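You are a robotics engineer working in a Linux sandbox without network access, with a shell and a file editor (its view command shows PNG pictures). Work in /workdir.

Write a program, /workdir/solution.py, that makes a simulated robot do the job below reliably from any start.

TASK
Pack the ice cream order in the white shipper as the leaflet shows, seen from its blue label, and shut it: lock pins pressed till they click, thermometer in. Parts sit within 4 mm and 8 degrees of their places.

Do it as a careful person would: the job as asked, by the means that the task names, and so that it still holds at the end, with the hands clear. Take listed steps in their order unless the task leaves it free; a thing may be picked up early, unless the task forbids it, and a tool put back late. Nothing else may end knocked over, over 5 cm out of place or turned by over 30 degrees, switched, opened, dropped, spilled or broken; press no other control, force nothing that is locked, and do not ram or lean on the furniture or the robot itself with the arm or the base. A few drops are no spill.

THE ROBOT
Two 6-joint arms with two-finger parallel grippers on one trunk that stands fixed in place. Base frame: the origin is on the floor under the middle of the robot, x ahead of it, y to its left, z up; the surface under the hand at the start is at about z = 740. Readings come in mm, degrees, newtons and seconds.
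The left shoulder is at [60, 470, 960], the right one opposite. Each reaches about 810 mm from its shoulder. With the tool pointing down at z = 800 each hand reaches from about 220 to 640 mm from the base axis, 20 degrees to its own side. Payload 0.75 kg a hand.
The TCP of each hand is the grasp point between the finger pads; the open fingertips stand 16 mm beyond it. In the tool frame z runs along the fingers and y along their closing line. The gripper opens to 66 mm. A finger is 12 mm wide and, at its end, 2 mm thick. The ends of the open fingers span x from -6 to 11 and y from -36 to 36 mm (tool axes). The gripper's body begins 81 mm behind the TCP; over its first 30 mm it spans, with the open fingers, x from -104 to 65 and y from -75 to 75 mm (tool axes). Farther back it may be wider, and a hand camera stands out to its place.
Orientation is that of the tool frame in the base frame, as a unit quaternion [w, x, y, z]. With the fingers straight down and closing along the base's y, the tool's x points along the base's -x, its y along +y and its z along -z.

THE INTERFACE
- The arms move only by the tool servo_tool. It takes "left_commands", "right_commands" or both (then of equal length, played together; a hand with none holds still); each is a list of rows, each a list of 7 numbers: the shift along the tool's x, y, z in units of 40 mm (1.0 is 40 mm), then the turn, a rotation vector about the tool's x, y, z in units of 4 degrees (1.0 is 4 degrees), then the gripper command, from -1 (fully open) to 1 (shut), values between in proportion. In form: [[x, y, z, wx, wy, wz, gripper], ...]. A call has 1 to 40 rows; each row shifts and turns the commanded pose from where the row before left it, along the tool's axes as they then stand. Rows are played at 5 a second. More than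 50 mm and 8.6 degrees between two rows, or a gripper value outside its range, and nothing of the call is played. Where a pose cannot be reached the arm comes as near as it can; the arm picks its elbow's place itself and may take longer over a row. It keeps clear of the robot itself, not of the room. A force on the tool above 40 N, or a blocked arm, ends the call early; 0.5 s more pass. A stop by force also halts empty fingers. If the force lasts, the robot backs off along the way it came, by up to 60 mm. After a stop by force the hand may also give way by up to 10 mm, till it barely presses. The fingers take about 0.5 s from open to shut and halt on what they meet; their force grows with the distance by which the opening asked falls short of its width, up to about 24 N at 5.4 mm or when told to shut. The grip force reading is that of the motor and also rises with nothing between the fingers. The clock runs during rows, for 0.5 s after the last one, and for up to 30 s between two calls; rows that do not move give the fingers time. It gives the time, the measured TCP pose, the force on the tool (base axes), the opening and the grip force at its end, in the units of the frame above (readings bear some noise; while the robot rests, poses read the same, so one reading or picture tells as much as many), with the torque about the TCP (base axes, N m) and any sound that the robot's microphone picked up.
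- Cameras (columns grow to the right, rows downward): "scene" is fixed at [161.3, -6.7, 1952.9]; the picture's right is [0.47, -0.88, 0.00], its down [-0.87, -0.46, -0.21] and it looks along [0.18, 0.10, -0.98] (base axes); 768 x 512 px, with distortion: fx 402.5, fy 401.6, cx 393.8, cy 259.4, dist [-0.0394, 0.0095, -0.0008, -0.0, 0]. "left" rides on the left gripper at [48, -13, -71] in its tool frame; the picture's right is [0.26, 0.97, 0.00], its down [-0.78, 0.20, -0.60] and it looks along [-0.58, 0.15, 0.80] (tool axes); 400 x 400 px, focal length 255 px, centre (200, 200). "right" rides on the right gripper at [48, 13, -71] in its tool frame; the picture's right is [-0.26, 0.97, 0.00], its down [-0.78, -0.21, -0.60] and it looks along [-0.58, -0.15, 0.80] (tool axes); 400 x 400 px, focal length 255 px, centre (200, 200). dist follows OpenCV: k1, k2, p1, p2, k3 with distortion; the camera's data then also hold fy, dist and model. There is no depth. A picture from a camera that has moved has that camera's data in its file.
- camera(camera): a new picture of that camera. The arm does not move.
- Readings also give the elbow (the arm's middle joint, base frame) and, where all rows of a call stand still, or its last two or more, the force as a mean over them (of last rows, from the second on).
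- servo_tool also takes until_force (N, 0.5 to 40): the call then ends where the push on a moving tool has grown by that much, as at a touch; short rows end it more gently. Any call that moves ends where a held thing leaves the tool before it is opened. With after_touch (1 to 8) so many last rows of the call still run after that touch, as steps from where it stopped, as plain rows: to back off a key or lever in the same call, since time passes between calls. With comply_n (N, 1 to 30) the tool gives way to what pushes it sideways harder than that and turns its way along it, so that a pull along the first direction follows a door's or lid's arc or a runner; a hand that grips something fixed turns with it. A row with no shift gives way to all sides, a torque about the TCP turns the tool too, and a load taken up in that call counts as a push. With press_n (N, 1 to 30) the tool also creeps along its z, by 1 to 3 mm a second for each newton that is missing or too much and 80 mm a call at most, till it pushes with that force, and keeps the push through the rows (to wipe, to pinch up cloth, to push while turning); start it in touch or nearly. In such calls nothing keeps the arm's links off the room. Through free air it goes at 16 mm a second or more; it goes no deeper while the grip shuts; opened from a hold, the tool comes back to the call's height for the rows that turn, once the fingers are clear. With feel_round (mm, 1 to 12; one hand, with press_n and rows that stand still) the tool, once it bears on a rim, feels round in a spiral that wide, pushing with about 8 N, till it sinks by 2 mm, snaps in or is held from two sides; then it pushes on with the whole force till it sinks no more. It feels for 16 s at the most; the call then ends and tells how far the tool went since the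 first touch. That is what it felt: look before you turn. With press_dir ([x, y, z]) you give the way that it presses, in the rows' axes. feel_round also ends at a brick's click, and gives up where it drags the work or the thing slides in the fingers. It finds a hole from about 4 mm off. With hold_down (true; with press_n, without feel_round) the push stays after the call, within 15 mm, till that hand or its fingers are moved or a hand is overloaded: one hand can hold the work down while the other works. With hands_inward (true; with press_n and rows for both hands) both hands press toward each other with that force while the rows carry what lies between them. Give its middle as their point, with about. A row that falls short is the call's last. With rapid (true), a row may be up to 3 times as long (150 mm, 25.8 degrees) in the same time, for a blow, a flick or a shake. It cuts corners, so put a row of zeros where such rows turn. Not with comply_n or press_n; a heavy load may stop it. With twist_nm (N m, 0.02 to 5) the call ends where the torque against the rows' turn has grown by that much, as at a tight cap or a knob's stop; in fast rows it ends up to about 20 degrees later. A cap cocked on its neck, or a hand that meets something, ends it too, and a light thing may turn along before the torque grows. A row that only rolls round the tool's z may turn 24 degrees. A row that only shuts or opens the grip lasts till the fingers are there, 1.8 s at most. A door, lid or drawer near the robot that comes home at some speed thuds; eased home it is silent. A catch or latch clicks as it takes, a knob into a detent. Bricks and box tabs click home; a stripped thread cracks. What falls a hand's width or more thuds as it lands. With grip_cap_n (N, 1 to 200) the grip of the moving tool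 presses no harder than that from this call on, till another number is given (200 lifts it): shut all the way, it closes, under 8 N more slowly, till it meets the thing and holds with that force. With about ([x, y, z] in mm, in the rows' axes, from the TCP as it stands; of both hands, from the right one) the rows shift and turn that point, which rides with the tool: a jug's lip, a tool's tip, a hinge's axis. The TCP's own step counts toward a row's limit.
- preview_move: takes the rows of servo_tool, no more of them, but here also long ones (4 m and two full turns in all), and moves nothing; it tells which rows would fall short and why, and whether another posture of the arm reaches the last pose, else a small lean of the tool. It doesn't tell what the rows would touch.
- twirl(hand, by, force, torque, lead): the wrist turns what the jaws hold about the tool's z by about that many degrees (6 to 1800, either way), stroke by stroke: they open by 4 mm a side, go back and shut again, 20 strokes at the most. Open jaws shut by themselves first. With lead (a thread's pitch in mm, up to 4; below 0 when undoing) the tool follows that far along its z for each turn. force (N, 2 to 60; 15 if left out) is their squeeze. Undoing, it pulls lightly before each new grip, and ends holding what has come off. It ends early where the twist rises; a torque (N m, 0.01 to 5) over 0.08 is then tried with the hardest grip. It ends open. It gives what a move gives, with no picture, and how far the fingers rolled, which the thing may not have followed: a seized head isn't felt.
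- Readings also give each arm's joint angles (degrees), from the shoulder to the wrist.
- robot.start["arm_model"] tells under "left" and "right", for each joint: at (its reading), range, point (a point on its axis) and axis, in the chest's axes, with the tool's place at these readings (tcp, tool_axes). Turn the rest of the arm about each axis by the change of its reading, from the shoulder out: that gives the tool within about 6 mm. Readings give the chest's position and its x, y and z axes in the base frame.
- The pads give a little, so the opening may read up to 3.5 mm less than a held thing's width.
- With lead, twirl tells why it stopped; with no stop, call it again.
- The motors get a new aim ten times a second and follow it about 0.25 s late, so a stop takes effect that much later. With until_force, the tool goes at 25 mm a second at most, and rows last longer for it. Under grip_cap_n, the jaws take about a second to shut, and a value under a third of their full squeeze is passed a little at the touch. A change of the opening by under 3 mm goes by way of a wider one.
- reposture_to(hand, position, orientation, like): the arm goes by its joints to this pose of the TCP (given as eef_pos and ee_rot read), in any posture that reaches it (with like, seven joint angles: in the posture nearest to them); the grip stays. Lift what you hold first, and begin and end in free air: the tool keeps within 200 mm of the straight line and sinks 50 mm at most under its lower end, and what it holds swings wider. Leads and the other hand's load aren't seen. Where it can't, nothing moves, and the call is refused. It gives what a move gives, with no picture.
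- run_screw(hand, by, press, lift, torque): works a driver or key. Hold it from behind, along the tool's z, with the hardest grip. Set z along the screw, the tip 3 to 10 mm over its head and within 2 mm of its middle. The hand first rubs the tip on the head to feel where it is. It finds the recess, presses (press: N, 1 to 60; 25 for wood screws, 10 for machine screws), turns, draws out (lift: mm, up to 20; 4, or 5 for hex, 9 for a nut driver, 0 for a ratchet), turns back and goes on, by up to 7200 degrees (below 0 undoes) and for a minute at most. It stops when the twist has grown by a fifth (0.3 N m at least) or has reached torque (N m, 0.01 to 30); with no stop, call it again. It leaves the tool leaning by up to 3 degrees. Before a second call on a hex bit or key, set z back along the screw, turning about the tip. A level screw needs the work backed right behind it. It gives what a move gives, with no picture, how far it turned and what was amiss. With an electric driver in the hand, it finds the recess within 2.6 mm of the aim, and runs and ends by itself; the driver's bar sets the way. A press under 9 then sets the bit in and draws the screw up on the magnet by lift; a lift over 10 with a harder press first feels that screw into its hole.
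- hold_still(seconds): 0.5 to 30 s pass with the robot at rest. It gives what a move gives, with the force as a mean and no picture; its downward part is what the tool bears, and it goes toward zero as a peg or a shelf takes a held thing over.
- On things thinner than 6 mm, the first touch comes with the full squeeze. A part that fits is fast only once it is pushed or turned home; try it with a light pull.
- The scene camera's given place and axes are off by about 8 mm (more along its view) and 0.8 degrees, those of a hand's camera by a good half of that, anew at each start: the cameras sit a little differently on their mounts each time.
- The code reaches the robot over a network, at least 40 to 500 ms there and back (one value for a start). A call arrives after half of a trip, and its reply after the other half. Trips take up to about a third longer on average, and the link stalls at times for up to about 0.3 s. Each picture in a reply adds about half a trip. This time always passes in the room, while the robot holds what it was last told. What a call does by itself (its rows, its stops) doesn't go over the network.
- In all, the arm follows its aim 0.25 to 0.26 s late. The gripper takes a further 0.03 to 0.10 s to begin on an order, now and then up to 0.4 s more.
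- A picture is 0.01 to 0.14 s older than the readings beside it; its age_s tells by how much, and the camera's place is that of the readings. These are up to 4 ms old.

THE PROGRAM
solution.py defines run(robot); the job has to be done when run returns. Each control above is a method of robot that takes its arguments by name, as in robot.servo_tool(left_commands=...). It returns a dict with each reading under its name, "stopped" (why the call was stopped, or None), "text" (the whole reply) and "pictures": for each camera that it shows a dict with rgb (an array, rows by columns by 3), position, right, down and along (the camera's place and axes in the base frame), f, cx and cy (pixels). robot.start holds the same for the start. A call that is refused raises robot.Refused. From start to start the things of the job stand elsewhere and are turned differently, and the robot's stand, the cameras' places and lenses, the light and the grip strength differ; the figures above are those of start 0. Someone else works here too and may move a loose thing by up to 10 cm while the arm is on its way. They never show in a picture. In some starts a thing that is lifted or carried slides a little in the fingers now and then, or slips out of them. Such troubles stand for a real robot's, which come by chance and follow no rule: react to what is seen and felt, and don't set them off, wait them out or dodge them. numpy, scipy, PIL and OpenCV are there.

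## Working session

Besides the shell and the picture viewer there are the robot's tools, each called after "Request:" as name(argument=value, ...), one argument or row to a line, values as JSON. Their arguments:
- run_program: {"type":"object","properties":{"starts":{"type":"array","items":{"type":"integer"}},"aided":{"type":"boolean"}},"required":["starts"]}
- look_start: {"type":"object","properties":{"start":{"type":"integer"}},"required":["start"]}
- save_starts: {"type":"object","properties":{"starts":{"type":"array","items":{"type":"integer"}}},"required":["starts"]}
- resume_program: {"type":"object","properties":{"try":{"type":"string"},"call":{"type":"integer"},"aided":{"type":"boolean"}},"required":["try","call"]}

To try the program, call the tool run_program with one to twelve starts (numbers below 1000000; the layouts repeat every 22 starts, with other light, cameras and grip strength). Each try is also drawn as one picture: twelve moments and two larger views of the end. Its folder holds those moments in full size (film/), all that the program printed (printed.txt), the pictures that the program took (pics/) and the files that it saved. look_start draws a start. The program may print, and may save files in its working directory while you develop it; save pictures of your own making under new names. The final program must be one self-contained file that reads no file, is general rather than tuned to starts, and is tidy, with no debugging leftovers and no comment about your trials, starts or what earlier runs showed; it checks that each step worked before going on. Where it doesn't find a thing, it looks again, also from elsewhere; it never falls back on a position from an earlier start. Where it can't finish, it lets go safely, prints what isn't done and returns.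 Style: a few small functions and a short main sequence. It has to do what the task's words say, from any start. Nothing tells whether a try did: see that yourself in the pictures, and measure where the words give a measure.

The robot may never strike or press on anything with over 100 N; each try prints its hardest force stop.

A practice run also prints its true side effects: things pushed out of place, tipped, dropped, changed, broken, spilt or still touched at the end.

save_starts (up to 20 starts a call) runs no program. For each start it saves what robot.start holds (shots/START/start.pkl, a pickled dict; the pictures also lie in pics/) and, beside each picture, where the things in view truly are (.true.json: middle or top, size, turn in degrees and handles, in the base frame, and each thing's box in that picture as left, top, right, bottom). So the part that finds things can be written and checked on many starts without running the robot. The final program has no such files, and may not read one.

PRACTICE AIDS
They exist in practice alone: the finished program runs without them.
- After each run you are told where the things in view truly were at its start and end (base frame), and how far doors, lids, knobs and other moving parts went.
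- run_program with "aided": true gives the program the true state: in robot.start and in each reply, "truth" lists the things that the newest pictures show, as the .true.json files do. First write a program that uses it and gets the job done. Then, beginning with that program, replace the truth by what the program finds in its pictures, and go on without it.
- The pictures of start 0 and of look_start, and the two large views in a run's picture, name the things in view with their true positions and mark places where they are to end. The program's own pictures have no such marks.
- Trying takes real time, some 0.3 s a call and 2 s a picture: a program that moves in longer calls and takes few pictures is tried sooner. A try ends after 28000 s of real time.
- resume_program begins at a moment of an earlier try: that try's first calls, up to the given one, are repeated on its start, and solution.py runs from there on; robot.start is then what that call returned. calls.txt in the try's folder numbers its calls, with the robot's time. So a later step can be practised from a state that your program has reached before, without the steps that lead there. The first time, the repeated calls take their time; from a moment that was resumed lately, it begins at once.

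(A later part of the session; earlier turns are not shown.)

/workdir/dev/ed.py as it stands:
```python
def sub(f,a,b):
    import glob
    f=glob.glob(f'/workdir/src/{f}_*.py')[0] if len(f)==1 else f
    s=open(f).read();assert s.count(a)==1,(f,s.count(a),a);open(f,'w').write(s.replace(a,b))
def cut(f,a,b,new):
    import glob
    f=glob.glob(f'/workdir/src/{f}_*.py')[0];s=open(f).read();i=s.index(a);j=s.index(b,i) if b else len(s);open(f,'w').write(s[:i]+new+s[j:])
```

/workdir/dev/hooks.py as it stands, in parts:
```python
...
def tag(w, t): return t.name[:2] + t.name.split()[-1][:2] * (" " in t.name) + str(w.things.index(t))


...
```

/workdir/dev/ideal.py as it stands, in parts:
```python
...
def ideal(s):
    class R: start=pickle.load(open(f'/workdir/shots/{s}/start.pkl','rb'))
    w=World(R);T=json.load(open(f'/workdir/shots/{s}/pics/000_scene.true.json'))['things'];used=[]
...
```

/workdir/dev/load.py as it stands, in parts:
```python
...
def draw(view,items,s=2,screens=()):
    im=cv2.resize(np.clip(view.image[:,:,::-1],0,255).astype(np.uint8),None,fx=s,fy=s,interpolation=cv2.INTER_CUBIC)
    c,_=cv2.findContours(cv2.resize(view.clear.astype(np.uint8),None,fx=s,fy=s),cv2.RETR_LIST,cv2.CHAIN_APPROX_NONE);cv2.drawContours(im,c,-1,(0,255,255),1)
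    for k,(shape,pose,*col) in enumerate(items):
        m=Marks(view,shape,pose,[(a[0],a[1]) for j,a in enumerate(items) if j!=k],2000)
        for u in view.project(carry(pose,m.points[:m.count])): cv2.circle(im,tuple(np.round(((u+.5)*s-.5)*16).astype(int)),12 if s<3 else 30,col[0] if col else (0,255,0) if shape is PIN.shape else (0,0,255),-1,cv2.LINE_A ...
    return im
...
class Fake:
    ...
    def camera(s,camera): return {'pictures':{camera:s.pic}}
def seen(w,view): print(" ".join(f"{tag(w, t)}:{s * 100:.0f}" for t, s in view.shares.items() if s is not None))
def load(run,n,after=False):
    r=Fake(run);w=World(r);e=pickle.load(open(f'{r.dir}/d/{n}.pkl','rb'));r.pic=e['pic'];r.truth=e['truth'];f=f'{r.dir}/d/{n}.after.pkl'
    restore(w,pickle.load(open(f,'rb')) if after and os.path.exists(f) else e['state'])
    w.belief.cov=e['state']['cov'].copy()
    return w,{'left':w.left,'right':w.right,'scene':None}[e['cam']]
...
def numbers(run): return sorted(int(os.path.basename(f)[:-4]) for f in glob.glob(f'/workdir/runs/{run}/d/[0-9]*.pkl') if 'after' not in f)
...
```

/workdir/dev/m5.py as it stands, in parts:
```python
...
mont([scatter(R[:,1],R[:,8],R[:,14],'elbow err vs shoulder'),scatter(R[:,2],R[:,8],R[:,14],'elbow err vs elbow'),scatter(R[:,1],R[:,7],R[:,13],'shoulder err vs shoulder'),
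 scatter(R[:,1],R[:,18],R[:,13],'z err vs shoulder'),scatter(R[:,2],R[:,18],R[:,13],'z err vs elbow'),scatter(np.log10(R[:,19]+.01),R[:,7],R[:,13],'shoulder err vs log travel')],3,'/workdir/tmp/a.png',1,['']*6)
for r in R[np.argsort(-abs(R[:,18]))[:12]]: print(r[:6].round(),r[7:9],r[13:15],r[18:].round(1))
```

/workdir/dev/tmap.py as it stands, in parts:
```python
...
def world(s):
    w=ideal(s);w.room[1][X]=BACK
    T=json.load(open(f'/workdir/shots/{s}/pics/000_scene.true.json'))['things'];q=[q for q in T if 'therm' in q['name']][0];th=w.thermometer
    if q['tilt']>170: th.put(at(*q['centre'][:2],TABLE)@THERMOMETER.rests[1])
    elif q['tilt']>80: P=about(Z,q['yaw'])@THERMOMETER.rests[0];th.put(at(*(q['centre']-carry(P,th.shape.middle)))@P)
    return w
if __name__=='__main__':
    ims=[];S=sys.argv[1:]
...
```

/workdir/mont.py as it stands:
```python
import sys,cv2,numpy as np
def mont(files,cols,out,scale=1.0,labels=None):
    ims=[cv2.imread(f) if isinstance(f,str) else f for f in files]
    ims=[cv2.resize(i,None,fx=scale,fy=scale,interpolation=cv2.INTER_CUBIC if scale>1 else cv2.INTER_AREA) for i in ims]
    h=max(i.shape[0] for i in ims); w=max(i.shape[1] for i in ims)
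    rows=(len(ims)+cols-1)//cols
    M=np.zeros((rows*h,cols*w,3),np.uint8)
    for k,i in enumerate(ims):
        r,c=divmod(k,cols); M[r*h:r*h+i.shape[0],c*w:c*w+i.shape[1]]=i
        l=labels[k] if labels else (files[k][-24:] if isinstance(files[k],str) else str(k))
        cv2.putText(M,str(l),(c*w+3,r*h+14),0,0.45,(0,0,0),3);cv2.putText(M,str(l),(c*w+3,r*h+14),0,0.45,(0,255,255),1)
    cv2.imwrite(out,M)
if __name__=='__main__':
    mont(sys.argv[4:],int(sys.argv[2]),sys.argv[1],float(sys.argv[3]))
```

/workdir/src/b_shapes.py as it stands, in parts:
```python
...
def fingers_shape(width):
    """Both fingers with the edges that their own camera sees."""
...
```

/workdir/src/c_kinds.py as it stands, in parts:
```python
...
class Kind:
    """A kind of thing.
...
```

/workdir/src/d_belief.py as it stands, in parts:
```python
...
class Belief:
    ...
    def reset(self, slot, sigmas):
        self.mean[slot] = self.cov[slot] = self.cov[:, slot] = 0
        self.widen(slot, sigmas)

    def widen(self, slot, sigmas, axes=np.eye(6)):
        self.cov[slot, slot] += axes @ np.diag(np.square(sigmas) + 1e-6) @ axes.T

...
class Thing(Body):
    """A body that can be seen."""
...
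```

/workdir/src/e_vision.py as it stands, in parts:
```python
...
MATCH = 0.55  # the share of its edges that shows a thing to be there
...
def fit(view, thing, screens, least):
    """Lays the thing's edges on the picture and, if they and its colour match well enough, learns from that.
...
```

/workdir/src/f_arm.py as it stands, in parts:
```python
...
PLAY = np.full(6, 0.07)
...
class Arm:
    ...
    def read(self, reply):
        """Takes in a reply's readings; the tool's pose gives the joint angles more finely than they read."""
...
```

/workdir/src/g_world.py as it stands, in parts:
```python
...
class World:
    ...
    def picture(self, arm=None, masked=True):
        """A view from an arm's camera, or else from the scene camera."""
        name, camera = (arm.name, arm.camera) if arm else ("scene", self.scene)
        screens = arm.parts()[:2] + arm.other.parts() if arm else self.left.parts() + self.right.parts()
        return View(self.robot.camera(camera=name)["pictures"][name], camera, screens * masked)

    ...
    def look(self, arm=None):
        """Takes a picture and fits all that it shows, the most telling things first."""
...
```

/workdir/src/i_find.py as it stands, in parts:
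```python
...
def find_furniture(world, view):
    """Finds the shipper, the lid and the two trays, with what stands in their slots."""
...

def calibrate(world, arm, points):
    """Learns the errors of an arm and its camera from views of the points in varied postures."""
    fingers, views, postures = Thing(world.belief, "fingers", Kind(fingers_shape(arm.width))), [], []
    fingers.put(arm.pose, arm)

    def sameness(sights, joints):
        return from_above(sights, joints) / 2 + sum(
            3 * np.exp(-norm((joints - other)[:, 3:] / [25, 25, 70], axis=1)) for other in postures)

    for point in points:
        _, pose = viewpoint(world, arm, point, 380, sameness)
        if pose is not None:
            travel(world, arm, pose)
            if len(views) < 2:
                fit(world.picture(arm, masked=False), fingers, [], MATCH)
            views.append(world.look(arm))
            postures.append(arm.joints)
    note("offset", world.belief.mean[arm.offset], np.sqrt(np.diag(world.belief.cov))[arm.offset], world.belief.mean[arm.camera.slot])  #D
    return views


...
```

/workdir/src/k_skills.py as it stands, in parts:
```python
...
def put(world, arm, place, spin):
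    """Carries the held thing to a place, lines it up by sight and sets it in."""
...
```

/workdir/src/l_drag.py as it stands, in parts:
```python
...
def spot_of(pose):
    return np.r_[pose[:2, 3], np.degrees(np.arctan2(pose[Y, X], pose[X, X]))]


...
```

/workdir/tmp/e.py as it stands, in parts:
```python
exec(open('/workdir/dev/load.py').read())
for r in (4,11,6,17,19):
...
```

```bash
cd /workdir && cat > dev/replay.py <<'EOF'
# replays the survey's calibration from stored pictures
exec(open('/workdir/dev/load.py').read())
def note(*a): pass
def records(run):
    out=[];end=[int(l[1:].split()[0]) for l in open(f'/workdir/runs/{run}/notes.txt') if '] offset' in l][-1]
    for n in numbers(run):
        if n<=end: e=pickle.load(open(f'/workdir/runs/{run}/d/{n}.pkl','rb'));e['n']=n;e['fing']=not os.path.exists(f'/workdir/runs/{run}/d/{n}.after.pkl');out.append(e)
    return out
def setup(w,e):
    w.robot.pic=e['pic']
    for a,d in zip(w.arms,e['state']['arms']):
        t=abs(d['angles']-a.angles).max()
        if t>.06: w.belief.reset(a.play,PLAY);w.belief.widen(a.offset,np.full(6,.002*np.sqrt(t)))
        a.angles,a.width=d['angles'],d['width']
    return {'left':w.left,'right':w.right,'scene':None}[e['cam']]
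def state(w,a): m=w.belief.mean;return np.r_[m[a.offset],m[a.camera.slot]].round(1)
if __name__=='__main__':
  ims=[]
  for run in sys.argv[1:]:
    w=World(Fake(run));F={}
    for e in records(run):
        a=setup(w,e);seen=(lambda w,v:print(e['n']," ".join(f"{tag(w, t)}:{s * 100:.0f}" for t, s in v.shares.items() if s is not None))) if a is w.right else lambda w,v:0
        if not a: find_furniture(w,w.picture())
        elif e['fing']:
            if a not in F: F[a]=Thing(w.belief,'fingers',Kind(fingers_shape(a.width)));F[a].put(a.pose,a)
            v=w.picture(a,False);s=fit(v,F[a],[],MATCH)
            if a is w.right: print('fingers',round(s,2),state(w,a));ims.append(draw(v,[(F[a].shape,F[a].pose)])[::-1,::-1].copy())
        else:
            w.look(a)
            if a is w.right: print('    ',state(w,a),spot_of(w.tray.pose).round(1))
  mont(ims,4,'/workdir/tmp/a.png',.4)
EOF
python dev/replay.py 024_start15 024_start4 | sed -E 's/  +/ /g' | head -40
```

```text
fingers 0.86 [ 0. 0. 0. 0. 0. 0. 3.2 5.2 2.2 0.2 -0.5 0.8]
23 brtr3:64 sh0:89 icbr7:90 icbr9:98 icbr8:86 icbr10:95
 [-1.9 0.7 0.4 2.1 0.1 -2.5 3. 5.4 2.3 0.3 -0.4 0.8] [ 514.4 -114.6 -0.2]
fingers 0.8 [-1.9 0.7 0.4 2.1 0. -2.6 3.2 5.4 2.4 0.3 -0.6 0.8]
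26 brtr3:56 icbr9:77 icbr10:84 icbr8:83 icbr7:30 dira2:84
 [-1.6 0.4 0.7 2. -0.2 -2.5 3.8 5.3 2.4 0.2 -1. 0.7] [ 514.1 -114.5 -0.2]
28 dira2:33 brtr3:37 sh0:40 lodi4:26 icbr7:87 shdi6:51 shdi5:70 icbr8:54
 [-1.5 -0.5 1.8 2.2 -0.4 -2.2 3.9 5. 2.7 0.1 -1. 0.6] [ 510.5 -117.3 -0.6]
31 dira2:58 brtr3:13 sh0:64 li1:86 icbr7:75 lodi4:88 shdi6:10 shdi5:6 icbr8:77
 [-1.5 1.1 -0.4 2.2 -0.1 -2.8 4.3 4.9 2.7 0.1 -1.3 0.5] [ 516.6 -113.4 -0. ]
33 brtr3:67 dira2:50 icbr8:48 icbr9:23 icbr7:8 icbr10:31
 [-1.5 1.1 -0.5 2.2 -0.1 -2.8 4.3 4.9 2.7 0.1 -1.3 0.5] [ 516.6 -113.4 0. ]
35 brtr3:63 icbr10:92 icbr9:96 icbr8:100
 [-1.5 1.1 -0.3 2.3 -0.2 -2.8 4.2 4.8 2.8 0. -1.3 0.5] [ 515.8 -114. -0.1]
fingers 0.82 [ 0. 0. 0. 0. 0. 0. -4.4 0.4 2.2 0.2 0.3 -1.1]
23 sh0:90 brtr3:56 icbr7:86 icbr8:71 icbr9:82 li1:0 icbr10:91
 [-0.1 0.5 0.4 -0.3 -1.4 2.2 -4. 0.5 2.3 0.3 0. -1.1] [ 517.1 -113. 0.6]
fingers 0.83 [-0.2 0.5 0.4 -0.3 -1.7 2.2 -4.4 0.6 2.4 0.4 0.3 -1.1]
26 brtr3:50 sh0:74 icbr7:83 icbr8:78 icbr10:66 icbr9:87
 [ 0.1 0.5 0.1 -0.5 -1.2 2.3 -4.4 0.1 2.8 0.2 0.4 -1. ] [ 516.3 -113.9 0.5]
28 sh0:91 brtr3:58 icbr10:76 icbr9:88 icbr8:45 icbr7:53
 [-0. 1. -0.5 -0.4 -1.3 1.8 -4.3 0.2 2.9 0.3 0.4 -0.9] [ 518.2 -112.5 0.7]
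30 brtr3:48 icbr8:86 icbr9:85 icbr7:92 icbr10:81
 [ 0.1 0.4 0.2 -0.6 -1.2 2.4 -4.6 0. 3.3 0.3 0.6 -0.9] [ 515.5 -114.1 0.4]
32 brtr3:86 sh0:76 icbr8:89 icbr9:93 icbr10:87 icbr7:95
 [ 0.2 0.7 -0. -0.8 -1.2 2.3 -4.4 0. 3.5 0.3 0.6 -0.8] [ 515.9 -113.3 0.5]
34 brtr3:60 icbr10:94 icbr9:100 icbr8:100 icbr7:100
 [ 0.2 0.7 0.1 -0.8 -1.3 2.3 -4.3 -0. 3.7 0.3 0.5 -0.8] [ 516. -113.2 0.4]
```

View /workdir/tmp/a.png

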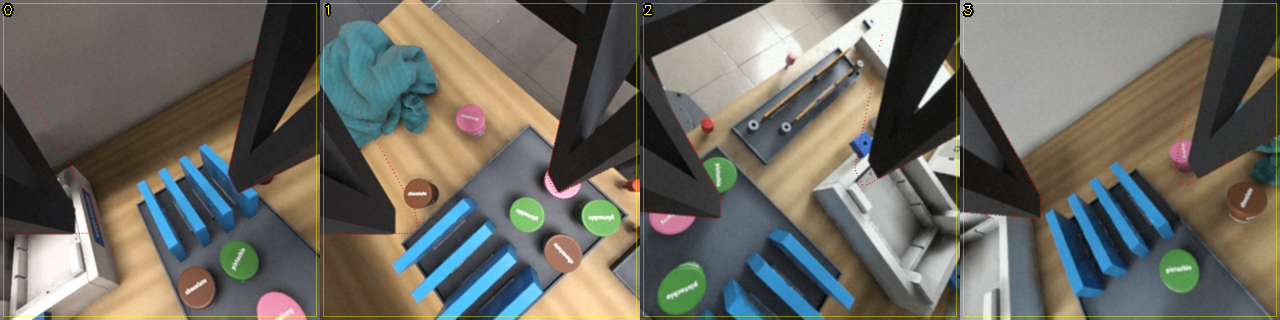

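```bash
cd /workdir && cat > tmp/e.py <<'EOF'
exec(open('/workdir/dev/ed.py').read())
sub('i','''def calibrate(world, arm, points):
    """Learns the errors of an arm and its camera from views of the points in varied postures."""
    fingers, views, postures = Thing(world.belief, "fingers", Kind(fingers_shape(arm.width))), [], []
    fingers.put(arm.pose, arm)
''','''def fit_fingers(world, arm):
    """Learns how a hand's camera sits on its mount from where it sees the fingers."""
    fingers, view = Thing(world.belief, "fingers", Kind(fingers_shape(arm.width))), world.picture(arm, masked=False)
    fingers.put(arm.pose, arm)

    def share(ahead, least=2.0):
        world.belief.mean[arm.camera.slot][Z] = ahead
        return fit(view, fingers, [], least) or 0

    fitted = share(max(range(-24, 25, 6), key=share), 0.85) >= 0.85
    world.belief.mean[arm.camera.slot][Z] *= fitted
    note("fingers", fitted, world.belief.mean[arm.camera.slot])  #D
    return fitted


def calibrate(world, arm, points):
    """Learns the errors of an arm and its camera from views of the points in varied postures."""
    views, postures, fitted = [], [], False
''')
sub('i','''            if len(views) < 2:
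                fit(world.picture(arm, masked=False), fingers, [], MATCH)
''','''            fitted = fitted or fit_fingers(world, arm)
''')
EOF
python tmp/e.py; cat > dev/tfing.py <<'EOF'
exec(open('/workdir/dev/load.py').read())
def note(*a): pass
ims=[];lab=[];A=[]
for s in range(40):
    class R:
        start=pickle.load(open(f'/workdir/shots/{s}/start.pkl','rb'))
        def camera(camera): return R.start
    w=World(R)
    for a in w.arms:
        F=Thing(w.belief,'f',Kind(fingers_shape(a.width)));F.put(a.pose,a);v=w.picture(a,False);S=[]
        for z in range(-24,25,6): w.belief.mean[a.camera.slot][Z]=z;S.append(fit(v,F,[],2))
        ok=fit_fingers(w,a);v.pose=a.camera.pose;A.append(w.belief.mean[a.camera.slot].copy())
        ims.append((max(S),draw(v,[(F.shape,F.pose)])[::-1,::-1][250:650].copy(),f'{s}{a.name[0]} {max(S):.2f} {ok}',(np.array(S)*100).round(),A[-1].round(1)))
print(np.mean(A,0),np.std(A,0),np.abs(A).max(0),np.sqrt(np.diag(w.belief.cov))[a.camera.slot]);ims.sort(key=lambda i:i[0]);print(np.percentile([i[0] for i in ims],[0,5,10,25,50]))
ims=ims[:6]+sorted(ims,key=lambda i:-abs(i[4][2]))[:3]
for i in ims: print(*i[2:])
mont([i[1] for i in ims],3,'/workdir/tmp/a.png',.55,[i[2] for i in ims])
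EOF
python dev/tfing.py | sed -E 's/  +/ /g' | head -12
```

```text
[-0.03 -0.5 1.23 -0.1 0.04 -0.02] [2.53 2.53 5.59 0.23 0.23 0.27] [ 7.02 7.37 14.98 0.67 0.53 0.91] [0.65 0.5 0.33 0.29 0.33 0.13]
[0.95 0.98 0.99 0.99 1. ]
8l 0.95 True [73. 67. 79. 82. 95. 95. 95. 95. 94.] [-2.2 5.3 9.5 -0.4 0.2 0.4]
19l 0.97 True [71. 73. 87. 96. 96. 96. 97. 97. 89.] [-2.8 2.1 0.5 -0.1 0.1 -0.2]
26r 0.97 True [73. 76. 97. 97. 97. 97. 97. 97. 66.] [ 0.5 1.9 -2.7 -0.2 0.1 -0. ]
30l 0.98 True [71. 74. 70. 78. 68. 97. 97. 97. 98.] [-0.9 -2. 7.6 0.2 0.3 -0.3]
25r 0.98 True [84. 98. 98. 98. 98. 98. 98. 77. 72.] [ 2.7 -0.3 0.2 0.4 0. 0.1]
11r 0.98 True [71. 98. 98. 98. 98. 98. 98. 98. 80.] [-0.5 0.3 0. -0.2 -0. -0.1]
36r 1.00 True [ 71. 73. 69. 66. 100. 100. 100. 100. 100.] [ 1.1 1.9 15. 0. -0.4 0.3]
15r 1.00 True [ 76. 62. 64. 70. 86. 86. 85. 100. 100.] [-1.3 1. 14.2 -0.5 -0.1 -0.3]
4r 1.00 True [ 76. 76. 76. 78. 90. 84. 100. 100. 100.] [-0.4 -3.5 12.2 0.2 -0.3 0. ]
```

View /workdir/tmp/a.png

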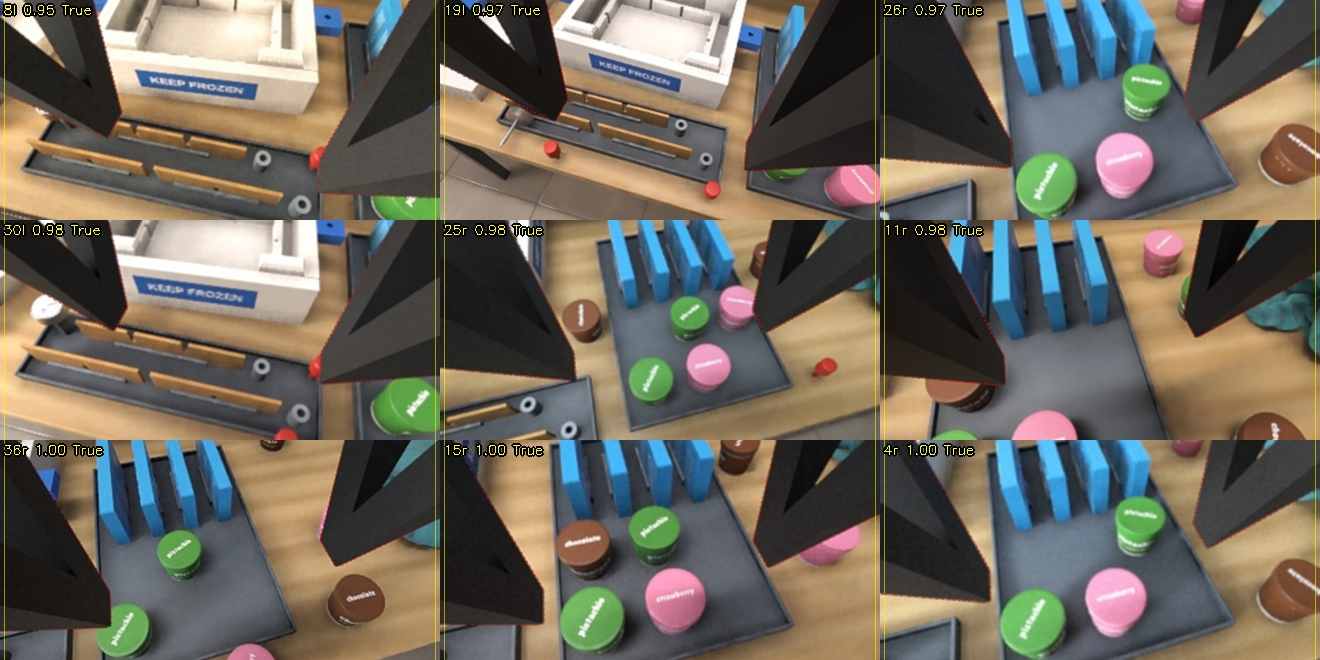

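```bash
cd /workdir && wc -l src/*
```

```text
  126 src/a_geometry.py
  216 src/b_shapes.py
   78 src/c_kinds.py
   84 src/d_belief.py
  263 src/e_vision.py
  158 src/f_arm.py
  133 src/g_world.py
  135 src/h_moves.py
  207 src/i_find.py
  111 src/j_plan.py
  241 src/k_skills.py
  118 src/l_drag.py
   92 src/z_main.py
 1962 total
```

```bash
cd /workdir && cat src/a_geometry.py src/b_shapes.py src/c_kinds.py
```

```text
"""Packs the ice cream order into the shipper and shuts it.

One Kalman filter holds the errors of both arms and all cameras and the pose of every thing.
It is fed by fitting the things' known edges to the pictures. Each part is fetched, measured
in the hand, set into its seat and checked there. Lengths are in mm and angles in degrees.
"""
import collections
import contextlib
import functools
import itertools
from dataclasses import dataclass, field

import cv2
import numpy as np
from numpy.linalg import inv, norm
from scipy.spatial import cKDTree
from scipy.spatial.transform import Rotation

# ---------------------------------------------------------------- geometry

X, Y, Z = range(3)
BOTH = (1, -1)
TABLE = 740.0
BACK = 740.0  # the table beyond this x is left to the leaflet
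RANDOM = np.random.default_rng(0)


class Trouble(Exception):
    """A step did not work out."""


class Unreachable(Trouble):
    """No arm can move a thing as things stand."""


def at(x=0.0, y=0.0, z=0.0):
    """The pose, or poses, of a shift."""
    shift = np.stack(np.broadcast_arrays(x, y, z), -1)
    pose = np.zeros(shift.shape[:-1] + (4, 4)) + np.eye(4)
    pose[..., :3, 3] = shift
    return pose


def about(axis, angle):
    """The pose, or poses, of a turn about a coordinate axis."""
    angle, i, j = np.radians(angle), (axis + 1) % 3, (axis + 2) % 3
    pose = np.zeros(np.shape(angle) + (4, 4)) + np.eye(4)
    pose[..., i, i] = pose[..., j, j] = np.cos(angle)
    pose[..., j, i], pose[..., i, j] = np.sin(angle), -np.sin(angle)
    return pose


def to_pose(step):
    """The pose of a shift and a rotation vector."""
    pose = at(*step[:3])
    pose[:3, :3] = cv2.Rodrigues(np.radians(step[3:]))[0]
    return pose


def to_step(pose):
    turn = Rotation.from_matrix(pose[..., :3, :3]).as_rotvec(degrees=True)
    return np.concatenate([pose[..., :3, 3], turn], -1)


def carry(pose, points):
    """Points given in a frame, or in each of many frames, as seen from outside it."""
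    moved = np.asarray(points, float) @ np.swapaxes(pose[..., :3, :3], -1, -2)
    return moved + (pose[..., None, :3, 3] if np.ndim(points) > 1 else pose[..., :3, 3])


def unit(vectors):
    return vectors / np.maximum(norm(vectors, axis=-1, keepdims=True), 1e-9)


def between(start, end, stride, swing=4.0):
    """Poses along the straight way after start, up to and with end."""
    step = to_step(inv(start) @ end)
    count = int(max(norm(step[:3]) / stride, norm(step[3:]) / swing)) + 1
    return np.array([start @ to_pose(step * (k + 1) / count) for k in range(count)])


def grid(*axes):
    """All combinations of the values, one in each row."""
    return np.stack(np.meshgrid(*axes, indexing="ij"), -1).reshape(-1, len(axes)).astype(float)


# ---------------------------------------------------------------- the arms' kinematics

SHOULDER = np.array([60.0, 470.0, 960.0])
ELBOW, FOREARM, HAND = np.array([59.55, 0.0, 300.0]), 300.0, 199.7
JOINT_AXES = (Z, Y, Y, Z, Y, Z)
JOINT_LOW = np.array([-170, -90, 25, -150, 10, -172])
JOINT_HIGH = np.array([170, 68, 165, 150, 123, 172])


def link_frames(side, joints):
    """The frame after each joint; the last is the tool's. side is 1 on the left, else -1."""
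    q = np.moveaxis(np.asarray(joints, float), -1, 0)
    steps = (at(*SHOULDER * [1, side, 1]) @ about(Z, -side * q[0]), about(Y, q[1]),
             at(*ELBOW) @ about(Y, q[2]), about(Z, -side * q[3]),
             at(z=FOREARM) @ about(Y, q[4]), about(Z, -side * q[5]) @ at(z=HAND))
    return list(itertools.accumulate(steps, np.matmul))


def tool_pose(side, joints):
    return link_frames(side, joints)[-1]


def solve_joints(side, poses):
    """Joint angles for tool poses, elbow up; NaN where a pose is too far."""
    wrist = carry(poses, [0, 0, -HAND]) - SHOULDER * [1, side, 1]
    x, y, z = np.moveaxis(wrist, -1, 0)
    span, upper = norm(wrist, axis=-1), norm(ELBOW)
    with np.errstate(invalid="ignore"):
        rise = np.arccos((upper ** 2 + span ** 2 - FOREARM ** 2) / (2 * upper * span))
        bend = np.arccos((span ** 2 - upper ** 2 - FOREARM ** 2) / (2 * upper * FOREARM))
    crank = np.arctan2(ELBOW[X], ELBOW[Z])
    waist, shoulder, elbow = np.degrees(
        [np.arctan2(y, x), np.arctan2(np.hypot(x, y), z) - rise - crank, bend + crank])
    rest = about(Y, -shoulder - elbow) @ about(Z, -waist) @ poses
    roll, pitch, spin = np.degrees([np.arctan2(rest[..., Y, Z], rest[..., X, Z]),
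                                    np.arccos(np.clip(rest[..., Z, Z], -1, 1)),
                                    np.arctan2(rest[..., Z, Y], -rest[..., Z, X])])
    return np.stack([-side * waist, shoulder, elbow, -side * roll, pitch, -side * spin], -1)


# ---------------------------------------------------------------- shapes

class Solid:
    """A convex body between two rings of corners, the lower one first."""

    def __init__(self, low, high, colour=None):
        low, high = np.array(low, float), np.array(high, float)
        self.corners, self.colour = np.vstack([low, high]), colour
        ring = range(len(low))
        self.faces = [np.array([low[i - 1], low[i], high[i], high[i - 1]]) for i in ring]
        self.faces += [low, high]
        anchors = np.array([face[0] for face in self.faces])
        normals = unit(np.array([np.cross(f[1] - f[0], f[2] - f[1]) for f in self.faces]))
        normals *= np.sign(((anchors - self.corners.mean(0)) * normals).sum(1))[:, None]
        self.planes = np.c_[normals, -(normals * anchors).sum(1)]
        self.edges = [(low[i - 1], low[i], normals[i], normals[-2]) for i in ring]
        self.edges += [(high[i - 1], high[i], normals[i], normals[-1]) for i in ring]
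        self.edges += [(low[i], high[i], normals[i], normals[(i + 1) % len(low)]) for i in ring]

    def skin(self, count):
        """Random points of the surface with their normals, and the area each stands for."""
        parts = np.array([(face[0], a - face[0], b - face[0], plane[:3])
                          for face, plane in zip(self.faces, self.planes)
                          for a, b in zip(face[1:], face[2:])])
        areas = norm(np.cross(parts[:, 1], parts[:, 2]), axis=1) / 2
        parts = parts[RANDOM.choice(len(parts), count, p=areas / areas.sum())]
        a, b = np.sort(RANDOM.random((2, count, 1)), 0)
        return parts[:, 0] + a * parts[:, 1] + (b - a) * parts[:, 2], parts[:, 3], areas.sum() / count


def block(x0, x1, y0, y1, z0, z1, colour=None, bevel=0.0):
    (x0, x1), (y0, y1) = sorted((x0, x1)), sorted((y0, y1))
    return Solid(*([(x0 + b, y0 + b, z), (x1 - b, y0 + b, z), (x1 - b, y1 - b, z), (x0 + b, y1 - b, z)]
                   for z, b in ((z0, 0), (z1, bevel))), colour)


def circle(x, y, z, radius, count=24):
    return carry(at(x, y, z) @ about(Z, np.arange(count) * 360 / count), [radius * 1.005, 0, 0])


def drum(z0, z1, r0, r1, colour=None, x=0, y=0):
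    return Solid(circle(x, y, z0, r0), circle(x, y, z1, r1), colour)


def lines(*points, facing=(0, 0, 1)):
    """Edges drawn on a surface."""
    return [(a, b, facing, facing) for a, b in zip(points, points[1:])]


def hole(x, y, z, radius):
    ring = circle(x, y, z, radius)
    return lines(*ring, ring[0])


class Shape:
    """Convex solids and drawn edges, with points spread along the edges and over the skin."""

    def __init__(self, solids, marks=(), outlined=True, rounding=0.0):
        self.solids, self.rounding = solids, rounding
        self.planes = np.vstack([solid.planes for solid in solids]).astype(np.float32)
        self.firsts = np.cumsum([0] + [len(solid.planes) for solid in solids[:-1]])
        self.corners = np.vstack([solid.corners for solid in solids])
        self.low, self.high = self.corners.min(0), self.corners.max(0)
        self.middle = (self.low + self.high) / 2
        self.bulk = max((solid.corners for solid in solids), key=lambda corners: np.ptp(corners, 0).prod()).mean(0)
        self.radius = norm(self.corners - self.middle, axis=1).max()
        self._spread_edges([edge for solid in solids for edge in solid.edges if outlined], list(marks))
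        self.points -= rounding * self.sharp[:, None] * self.sides.sum(1) * (1 - self.sides.prod(1).sum(1))[:, None]
        self._spread_skin()

    def _spread_edges(self, edges, marks):
        drawn = np.arange(len(edges) + len(marks)) >= len(edges)
        edges = np.array(edges + marks, float)
        lengths = norm(edges[:, 1] - edges[:, 0], axis=1)
        counts = np.ceil(lengths / np.clip(self.radius / 40, 1.5, 3)).astype(int)
        along = np.concatenate([(np.arange(n) + 0.5) / n for n in counts])[:, None]
        start, end, one, other = np.moveaxis(np.repeat(edges, counts, 0), 1, 0)
        points, drawn = start + (end - start) * along, np.repeat(drawn, counts)
        left, right, ahead = (self.distance(points + 0.05 * way) < 0
                              for way in (one - other, other - one, one + other))
        sharp = drawn | ((one * other).sum(1) < 0.8)
        real = drawn | ~ahead & ((left == right) | ~sharp)
        self.points, self.tangents = points[real], unit(end - start)[real]
        self.sides, self.sharp = np.stack([one, other], 1)[real], sharp[real]
        self.lengths = np.repeat(lengths / counts, counts)[real]
        self.ranks = np.arange(real.sum()) * 0.618034 % 1

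    def _spread_skin(self):
        parts = [(point, normal, solid.colour or "", area) for solid in self.solids
                 for points, normals, area in [solid.skin(400)]
                 for point, normal, free in zip(points, normals, self.distance(points + normals / 10))
                 if free > 0]
        points, normals, colours, areas = map(np.array, zip(*parts))
        order = np.argsort(RANDOM.exponential(size=len(areas)) / areas)
        chosen = np.concatenate([order[colours[order] == colour][:160] for colour in np.unique(colours)])
        self.skin, self.skin_normals, self.skin_colours = points[chosen], normals[chosen], colours[chosen]

    def distance(self, points):
        """How far points lie outside, at the least; below zero inside."""
        beyond = points @ self.planes[:, :3].T + self.planes[:, 3]
        return np.maximum.reduceat(beyond, self.firsts, -1).min(-1)

    def hides(self, eye, points, margin):
        """Which points the shape, grown by the margin, hides from the eye."""
        hidden = np.zeros(len(points), bool)
        rays, centre = points - eye, self.middle - eye
        near = centre @ centre - (unit(rays) @ centre) ** 2 < (self.radius + 3) ** 2
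        if near.any():
            slope = rays[near].astype(np.float32) @ self.planes[:, :3].T + np.float32(1e-6)
            cut = (margin - self.planes @ np.r_[eye, 1]).astype(np.float32) / slope
            enter = np.maximum.reduceat(np.where(slope < 0, cut, 0), self.firsts, 1)
            leave = np.minimum.reduceat(np.where(slope > 0, cut, 1), self.firsts, 1)
            hidden[near] = (enter < leave).any(1)
        return hidden


def shipper_shape():
    solids = [block(-150, 150, -117, 117, 0, 18, "white"), block(-80, 80, -117.1, -117, 28, 68)]
    marks = []
    for s in BOTH:
        solids += [block(132 * s, 150 * s, -117, 117, 18, 85, "white"),
                   block(-132, 132, 99 * s, 117 * s, 18, 85, "white"),
                   block(99 * s, 111 * s, -78, 78, 18, 46, "white"),
                   block(-99, 99, 66 * s, 78 * s, 18, 46, "white"),
                   block(150 * s, 188 * s, -20, 20, 68, 85, "blue")]
        marks += hole(169 * s, 0, 85, 4.25)
        for t in BOTH:
            solids += [block(77 * s, 132 * s, 78 * t, 99 * t, 18, 92, "white"),
                       block(77 * s, 132 * s, 78 * t, 99 * t, 92, 97, "white", bevel=3.3)]
            marks += lines((99 * s, 2.6 * t, 20), (99 * s, 2.6 * t, 43), facing=(-s, 0, 0))
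            for x in (30.4 * t, 35.6 * t):
                marks += lines((x, 66 * s, 20), (x, 66 * s, 43), facing=(0, -s, 0))
    return Shape(solids, marks)


LABEL = Shape([block(-80, 80, -118.5, -118, 28, 68, "blue")])


def lid_shape():
    solids = [block(-150, 150, -117, 117, 0, 36, "white"), block(-45, 45, -22, 22, 36, 56, "blue")]
    solids += [block(150 * s, 188 * s, -20, 20, 0, 12, "blue") for s in BOTH]
    return Shape(solids, hole(0, 0, 56, 3.5) + hole(169, 0, 12, 5.6) + hole(-169, 0, 12, 5.6))


def tray_solids(x0, x1, y0, y1, wall=3.5):
    return [block(x0, x1, y0, y1, 0, 8, "dark"),
            block(x0, x0 + wall, y0, y1, 8, 16), block(x1 - wall, x1, y0, y1, 8, 16),
            block(x0 + wall, x1 - wall, y0, y0 + wall, 8, 16),
            block(x0 + wall, x1 - wall, y1 - wall, y1, 8, 16)]


RACK_SLOTS = [at(-20, 22, 8), at(-98, -20, 8), at(58, -20, 8)]
PIN_SOCKETS = [(105.2, 20.1, 36), (152.3, -21.9, 36)]
DIAL_SOCKET = (-151.8, 25.2, 54)
TRAY_SLOTS = [at(85, y, 8) for y in (75, 25, -25, -75)]


def rack_shape():
    solids, marks = tray_solids(-180, 180, -47.5, 47.5), []
    for slot, half in zip(RACK_SLOTS, (60, 50, 50)):
        x, y = slot[:2, 3]
        solids += [block(x - half, x + half, y + 2.8 * s, y + 6.5 * s, 8, 17.4) for s in BOTH]
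    for (x, y, top), radius, bore in zip(PIN_SOCKETS + [DIAL_SOCKET], (9, 9, 8.1), (4.25, 4.25, 3.3)):
        solids.append(drum(8, top, radius, radius, x=x, y=y))
        marks += hole(x, y, top, bore)
    return Shape(solids, marks)


def tray_shape():
    return Shape(tray_solids(-170, 170, -115, 115) + [
        block(37, 134, slot[Y, 3] + 9.6 * s, slot[Y, 3] + 13.5 * s, 8, 21) for slot in TRAY_SLOTS for s in BOTH])


def divider_shape(half, slots, slotted):
    """A card with slots that run through the given range of heights."""
    cuts = [-half] + [x + 2.6 * s for x in slots for s in (-1, 1)] + [half]
    whole = (20, 40) if slotted[0] == 0 else (0, 20)
    return Shape([block(-half, half, -2, 2, *whole, "card")]
                 + [block(a, b, -2, 2, *slotted, "card") for a, b in zip(cuts[::2], cuts[1::2])])


FINGERTIP = np.array([3.65, 0.0, 15.9])
PADS = at(*FINGERTIP) @ at(z=-4)


def finger_ring(s, back, width):
    """A finger's cross-section, so far back from its tip, in the tool's frame."""
    far, near = -1.31 - 0.359 * back, 8.62 + 0.204 * back
    inner, outer = s * (width / 2 - 0.05 + 0.1 * back), s * (width / 2 + 1.53 + 0.435 * back)
    return [(x, y, FINGERTIP[Z] - back) for x, y in ((far, inner), (near, inner), (near, outer), (far, outer))]


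def fingers_shape(width):
    """Both fingers with the edges that their own camera sees."""
    solids, marks = [], []
    for s in BOTH:
        tip = finger_ring(s, 0, width)
        solids.append(Solid(finger_ring(s, 55, width), tip, "dark"))
        marks += lines(finger_ring(s, 55, width)[0], tip[0], tip[1], facing=(1, 0, 0))
        marks += lines(tip[2], finger_ring(s, 40, width)[2], facing=(1, 0, 0))
    return Shape(solids, marks, outlined=False)


@functools.cache
def finger_points(width):
    rings = np.array([finger_ring(s, back, width) for s in BOTH for back in (0, 3, 7, 12, 18, 26, 36, 48, 64, 85)])
    return np.vstack([*rings, rings[:, :2].mean(1), rings[:, 2:].mean(1)])


FINGERS = {s: Shape([Solid(finger_ring(s, 80, 0), finger_ring(s, 0, 0))]) for s in BOTH}
PALM = Shape([block(-104, 65, -75, 75, -135, -81)])
PALM_POINTS = np.vstack([grid(np.linspace(-104, 65, 8), np.linspace(-75, 75, 7), [-81]), grid([52], [-15, 15], [-69])])
LINKS = {1: Shape([block(-35, 85, -50, 50, 0, 335)]), 2: Shape([block(-35, 35, -45, 45, -30, 330)]),
         4: Shape([block(-35, 35, -40, 40, -30, 70)])}


# ---------------------------------------------------------------- kinds of things

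@dataclass
class Grasp:
    """The tool's pose in a thing's frame, the width held, and a cost."""
    pose: np.ndarray
    width: float
    cost: float = 0.0


def grasps(spot, beyond, width, leans, yaws=(0,), cost=lambda lean: 0.0):
    """Grasps from above whose fingertips reach a little beyond a spot, at several leans."""
    return [Grasp(at(*spot) @ about(Z, yaw) @ about(Y, 180 - lean) @ at(*[0, 0, beyond] - FINGERTIP), width, cost(lean))
            for lean in leans for yaw in yaws]


@dataclass(eq=False)
class Kind:
    """A kind of thing.

    spins are the turns that leave it the same, stances the ways it may be found on a surface, rests the ways
    it may be left there, and sockets its places in the rack. trust tells how exact its edges are, and tips
    by how much it may stand askew.
    """
    shape: Shape
    spins: tuple = (0,)
    grasps: list = field(default_factory=list)
    stances: tuple = (np.eye(4),)
    rests: tuple = (np.eye(4),)
    sockets: tuple = ()
    weight: float = 0.0
    trust: float = 0.7
    tips: float = 3.0


OPEN = 66.0
SLACK = 15.0  # how much wider than a thing the fingers are as they near it
ROUND = tuple(range(0, 360, 15))
LEANS = (-50, -40, -30, -20, -10, 0, 10, 20, 30, 40, 45, 50)


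def cup_kind(colour):
    return Kind(Shape([drum(0, 42, 22.1, 26.1, colour), drum(42, 52.1, 27.1, 27.1, colour)], rounding=0.15), ROUND,
                grasps((0, 0, 46), 7, 54, LEANS), (np.eye(4), at(-26, 0, 22) @ about(Y, 83.3)), weight=0.7)


def divider_kind(shape, hold, sockets):
    return Kind(shape, (0, 180), grasps((hold, 0, 30), 8, 4, LEANS[3:10]), rests=(), sockets=sockets)


def peg_kind(solids, sockets, standing):
    """A stem under a head. It is best held so aslant that the hand's camera sees the stem."""
    (radius, _, neck), top = solids[-1].corners[0], solids[-1].corners[-1, Z]
    rests = at(-(neck + top) / 2, 0, radius) @ about(Y, 90), at(z=top) @ about(Y, 180)
    choices = grasps((0, 0, (neck + top) / 2), 5, 2 * radius, (-140, -135, -130, -90, -45, *LEANS, 90, 130, 135, 140, 180),
                     cost=lambda lean: np.clip((radius + 8 - lean) / 10, 0, 3) * (lean > -90))
    choices += grasps((0, 0, 12), 6, np.ptp(solids[0].corners[:, X]), (-160, 160, 180), cost=lambda _: 3)
    return Kind(Shape(solids, rounding=0.18), ROUND, choices, (np.eye(4),) * standing + rests, rests,
                tuple(at(*socket) @ at(z=-neck) for socket in sockets))


SHIPPER = Kind(shipper_shape(), tips=0, grasps=[
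    grasp for s in BOTH for grasp in grasps((0, 108 * s, 72), 10, 18, LEANS[4:9], yaws=(0, 180))
    + grasps((141 * s, 48, 72), 10, 18, LEANS[4:9], yaws=(90, 270))
    + grasps((141 * s, -48, 72), 10, 18, LEANS[4:9], yaws=(90, 270))])
LID = Kind(lid_shape(), (0, 180), grasps((0, 0, 47), 6, 44, LEANS[3:9]), weight=1.2)
RACK = Kind(rack_shape(), trust=0.25, tips=0)
TRAY = Kind(tray_shape(), trust=0.12, tips=0)
LONG = divider_kind(divider_shape(104, (-33, 33), (20, 40)), 0, RACK_SLOTS[:1])
SHORT = divider_kind(divider_shape(71, (0,), (0, 20)), -26, RACK_SLOTS[1:])
CUPS = {"strawberry": cup_kind("pink"), "chocolate": cup_kind("brown"), "pistachio": cup_kind("green")}
BRICK = Kind(Shape([block(-74.6, 74.6, -8.6, 8.6, 0.4, 81.6, "ice")]), (0, 180),
             [grasp for x in (0, -15, -30, -45) for grasp in grasps((x, 0, 74), 6, 18, LEANS[3:], cost=lambda _: x * x / 250)],
             weight=2.1)
PIN = peg_kind([drum(0, 4, 2.2, 3.67), drum(4, 27, 3.67, 3.67, "red"), drum(27, 47, 9.88, 9.88, "red")], PIN_SOCKETS, True)
THERMOMETER = peg_kind([drum(0, 44.5, 2.5, 2.5), drum(44.5, 58.3, 18.92, 18.92)], [DIAL_SOCKET], False)
```

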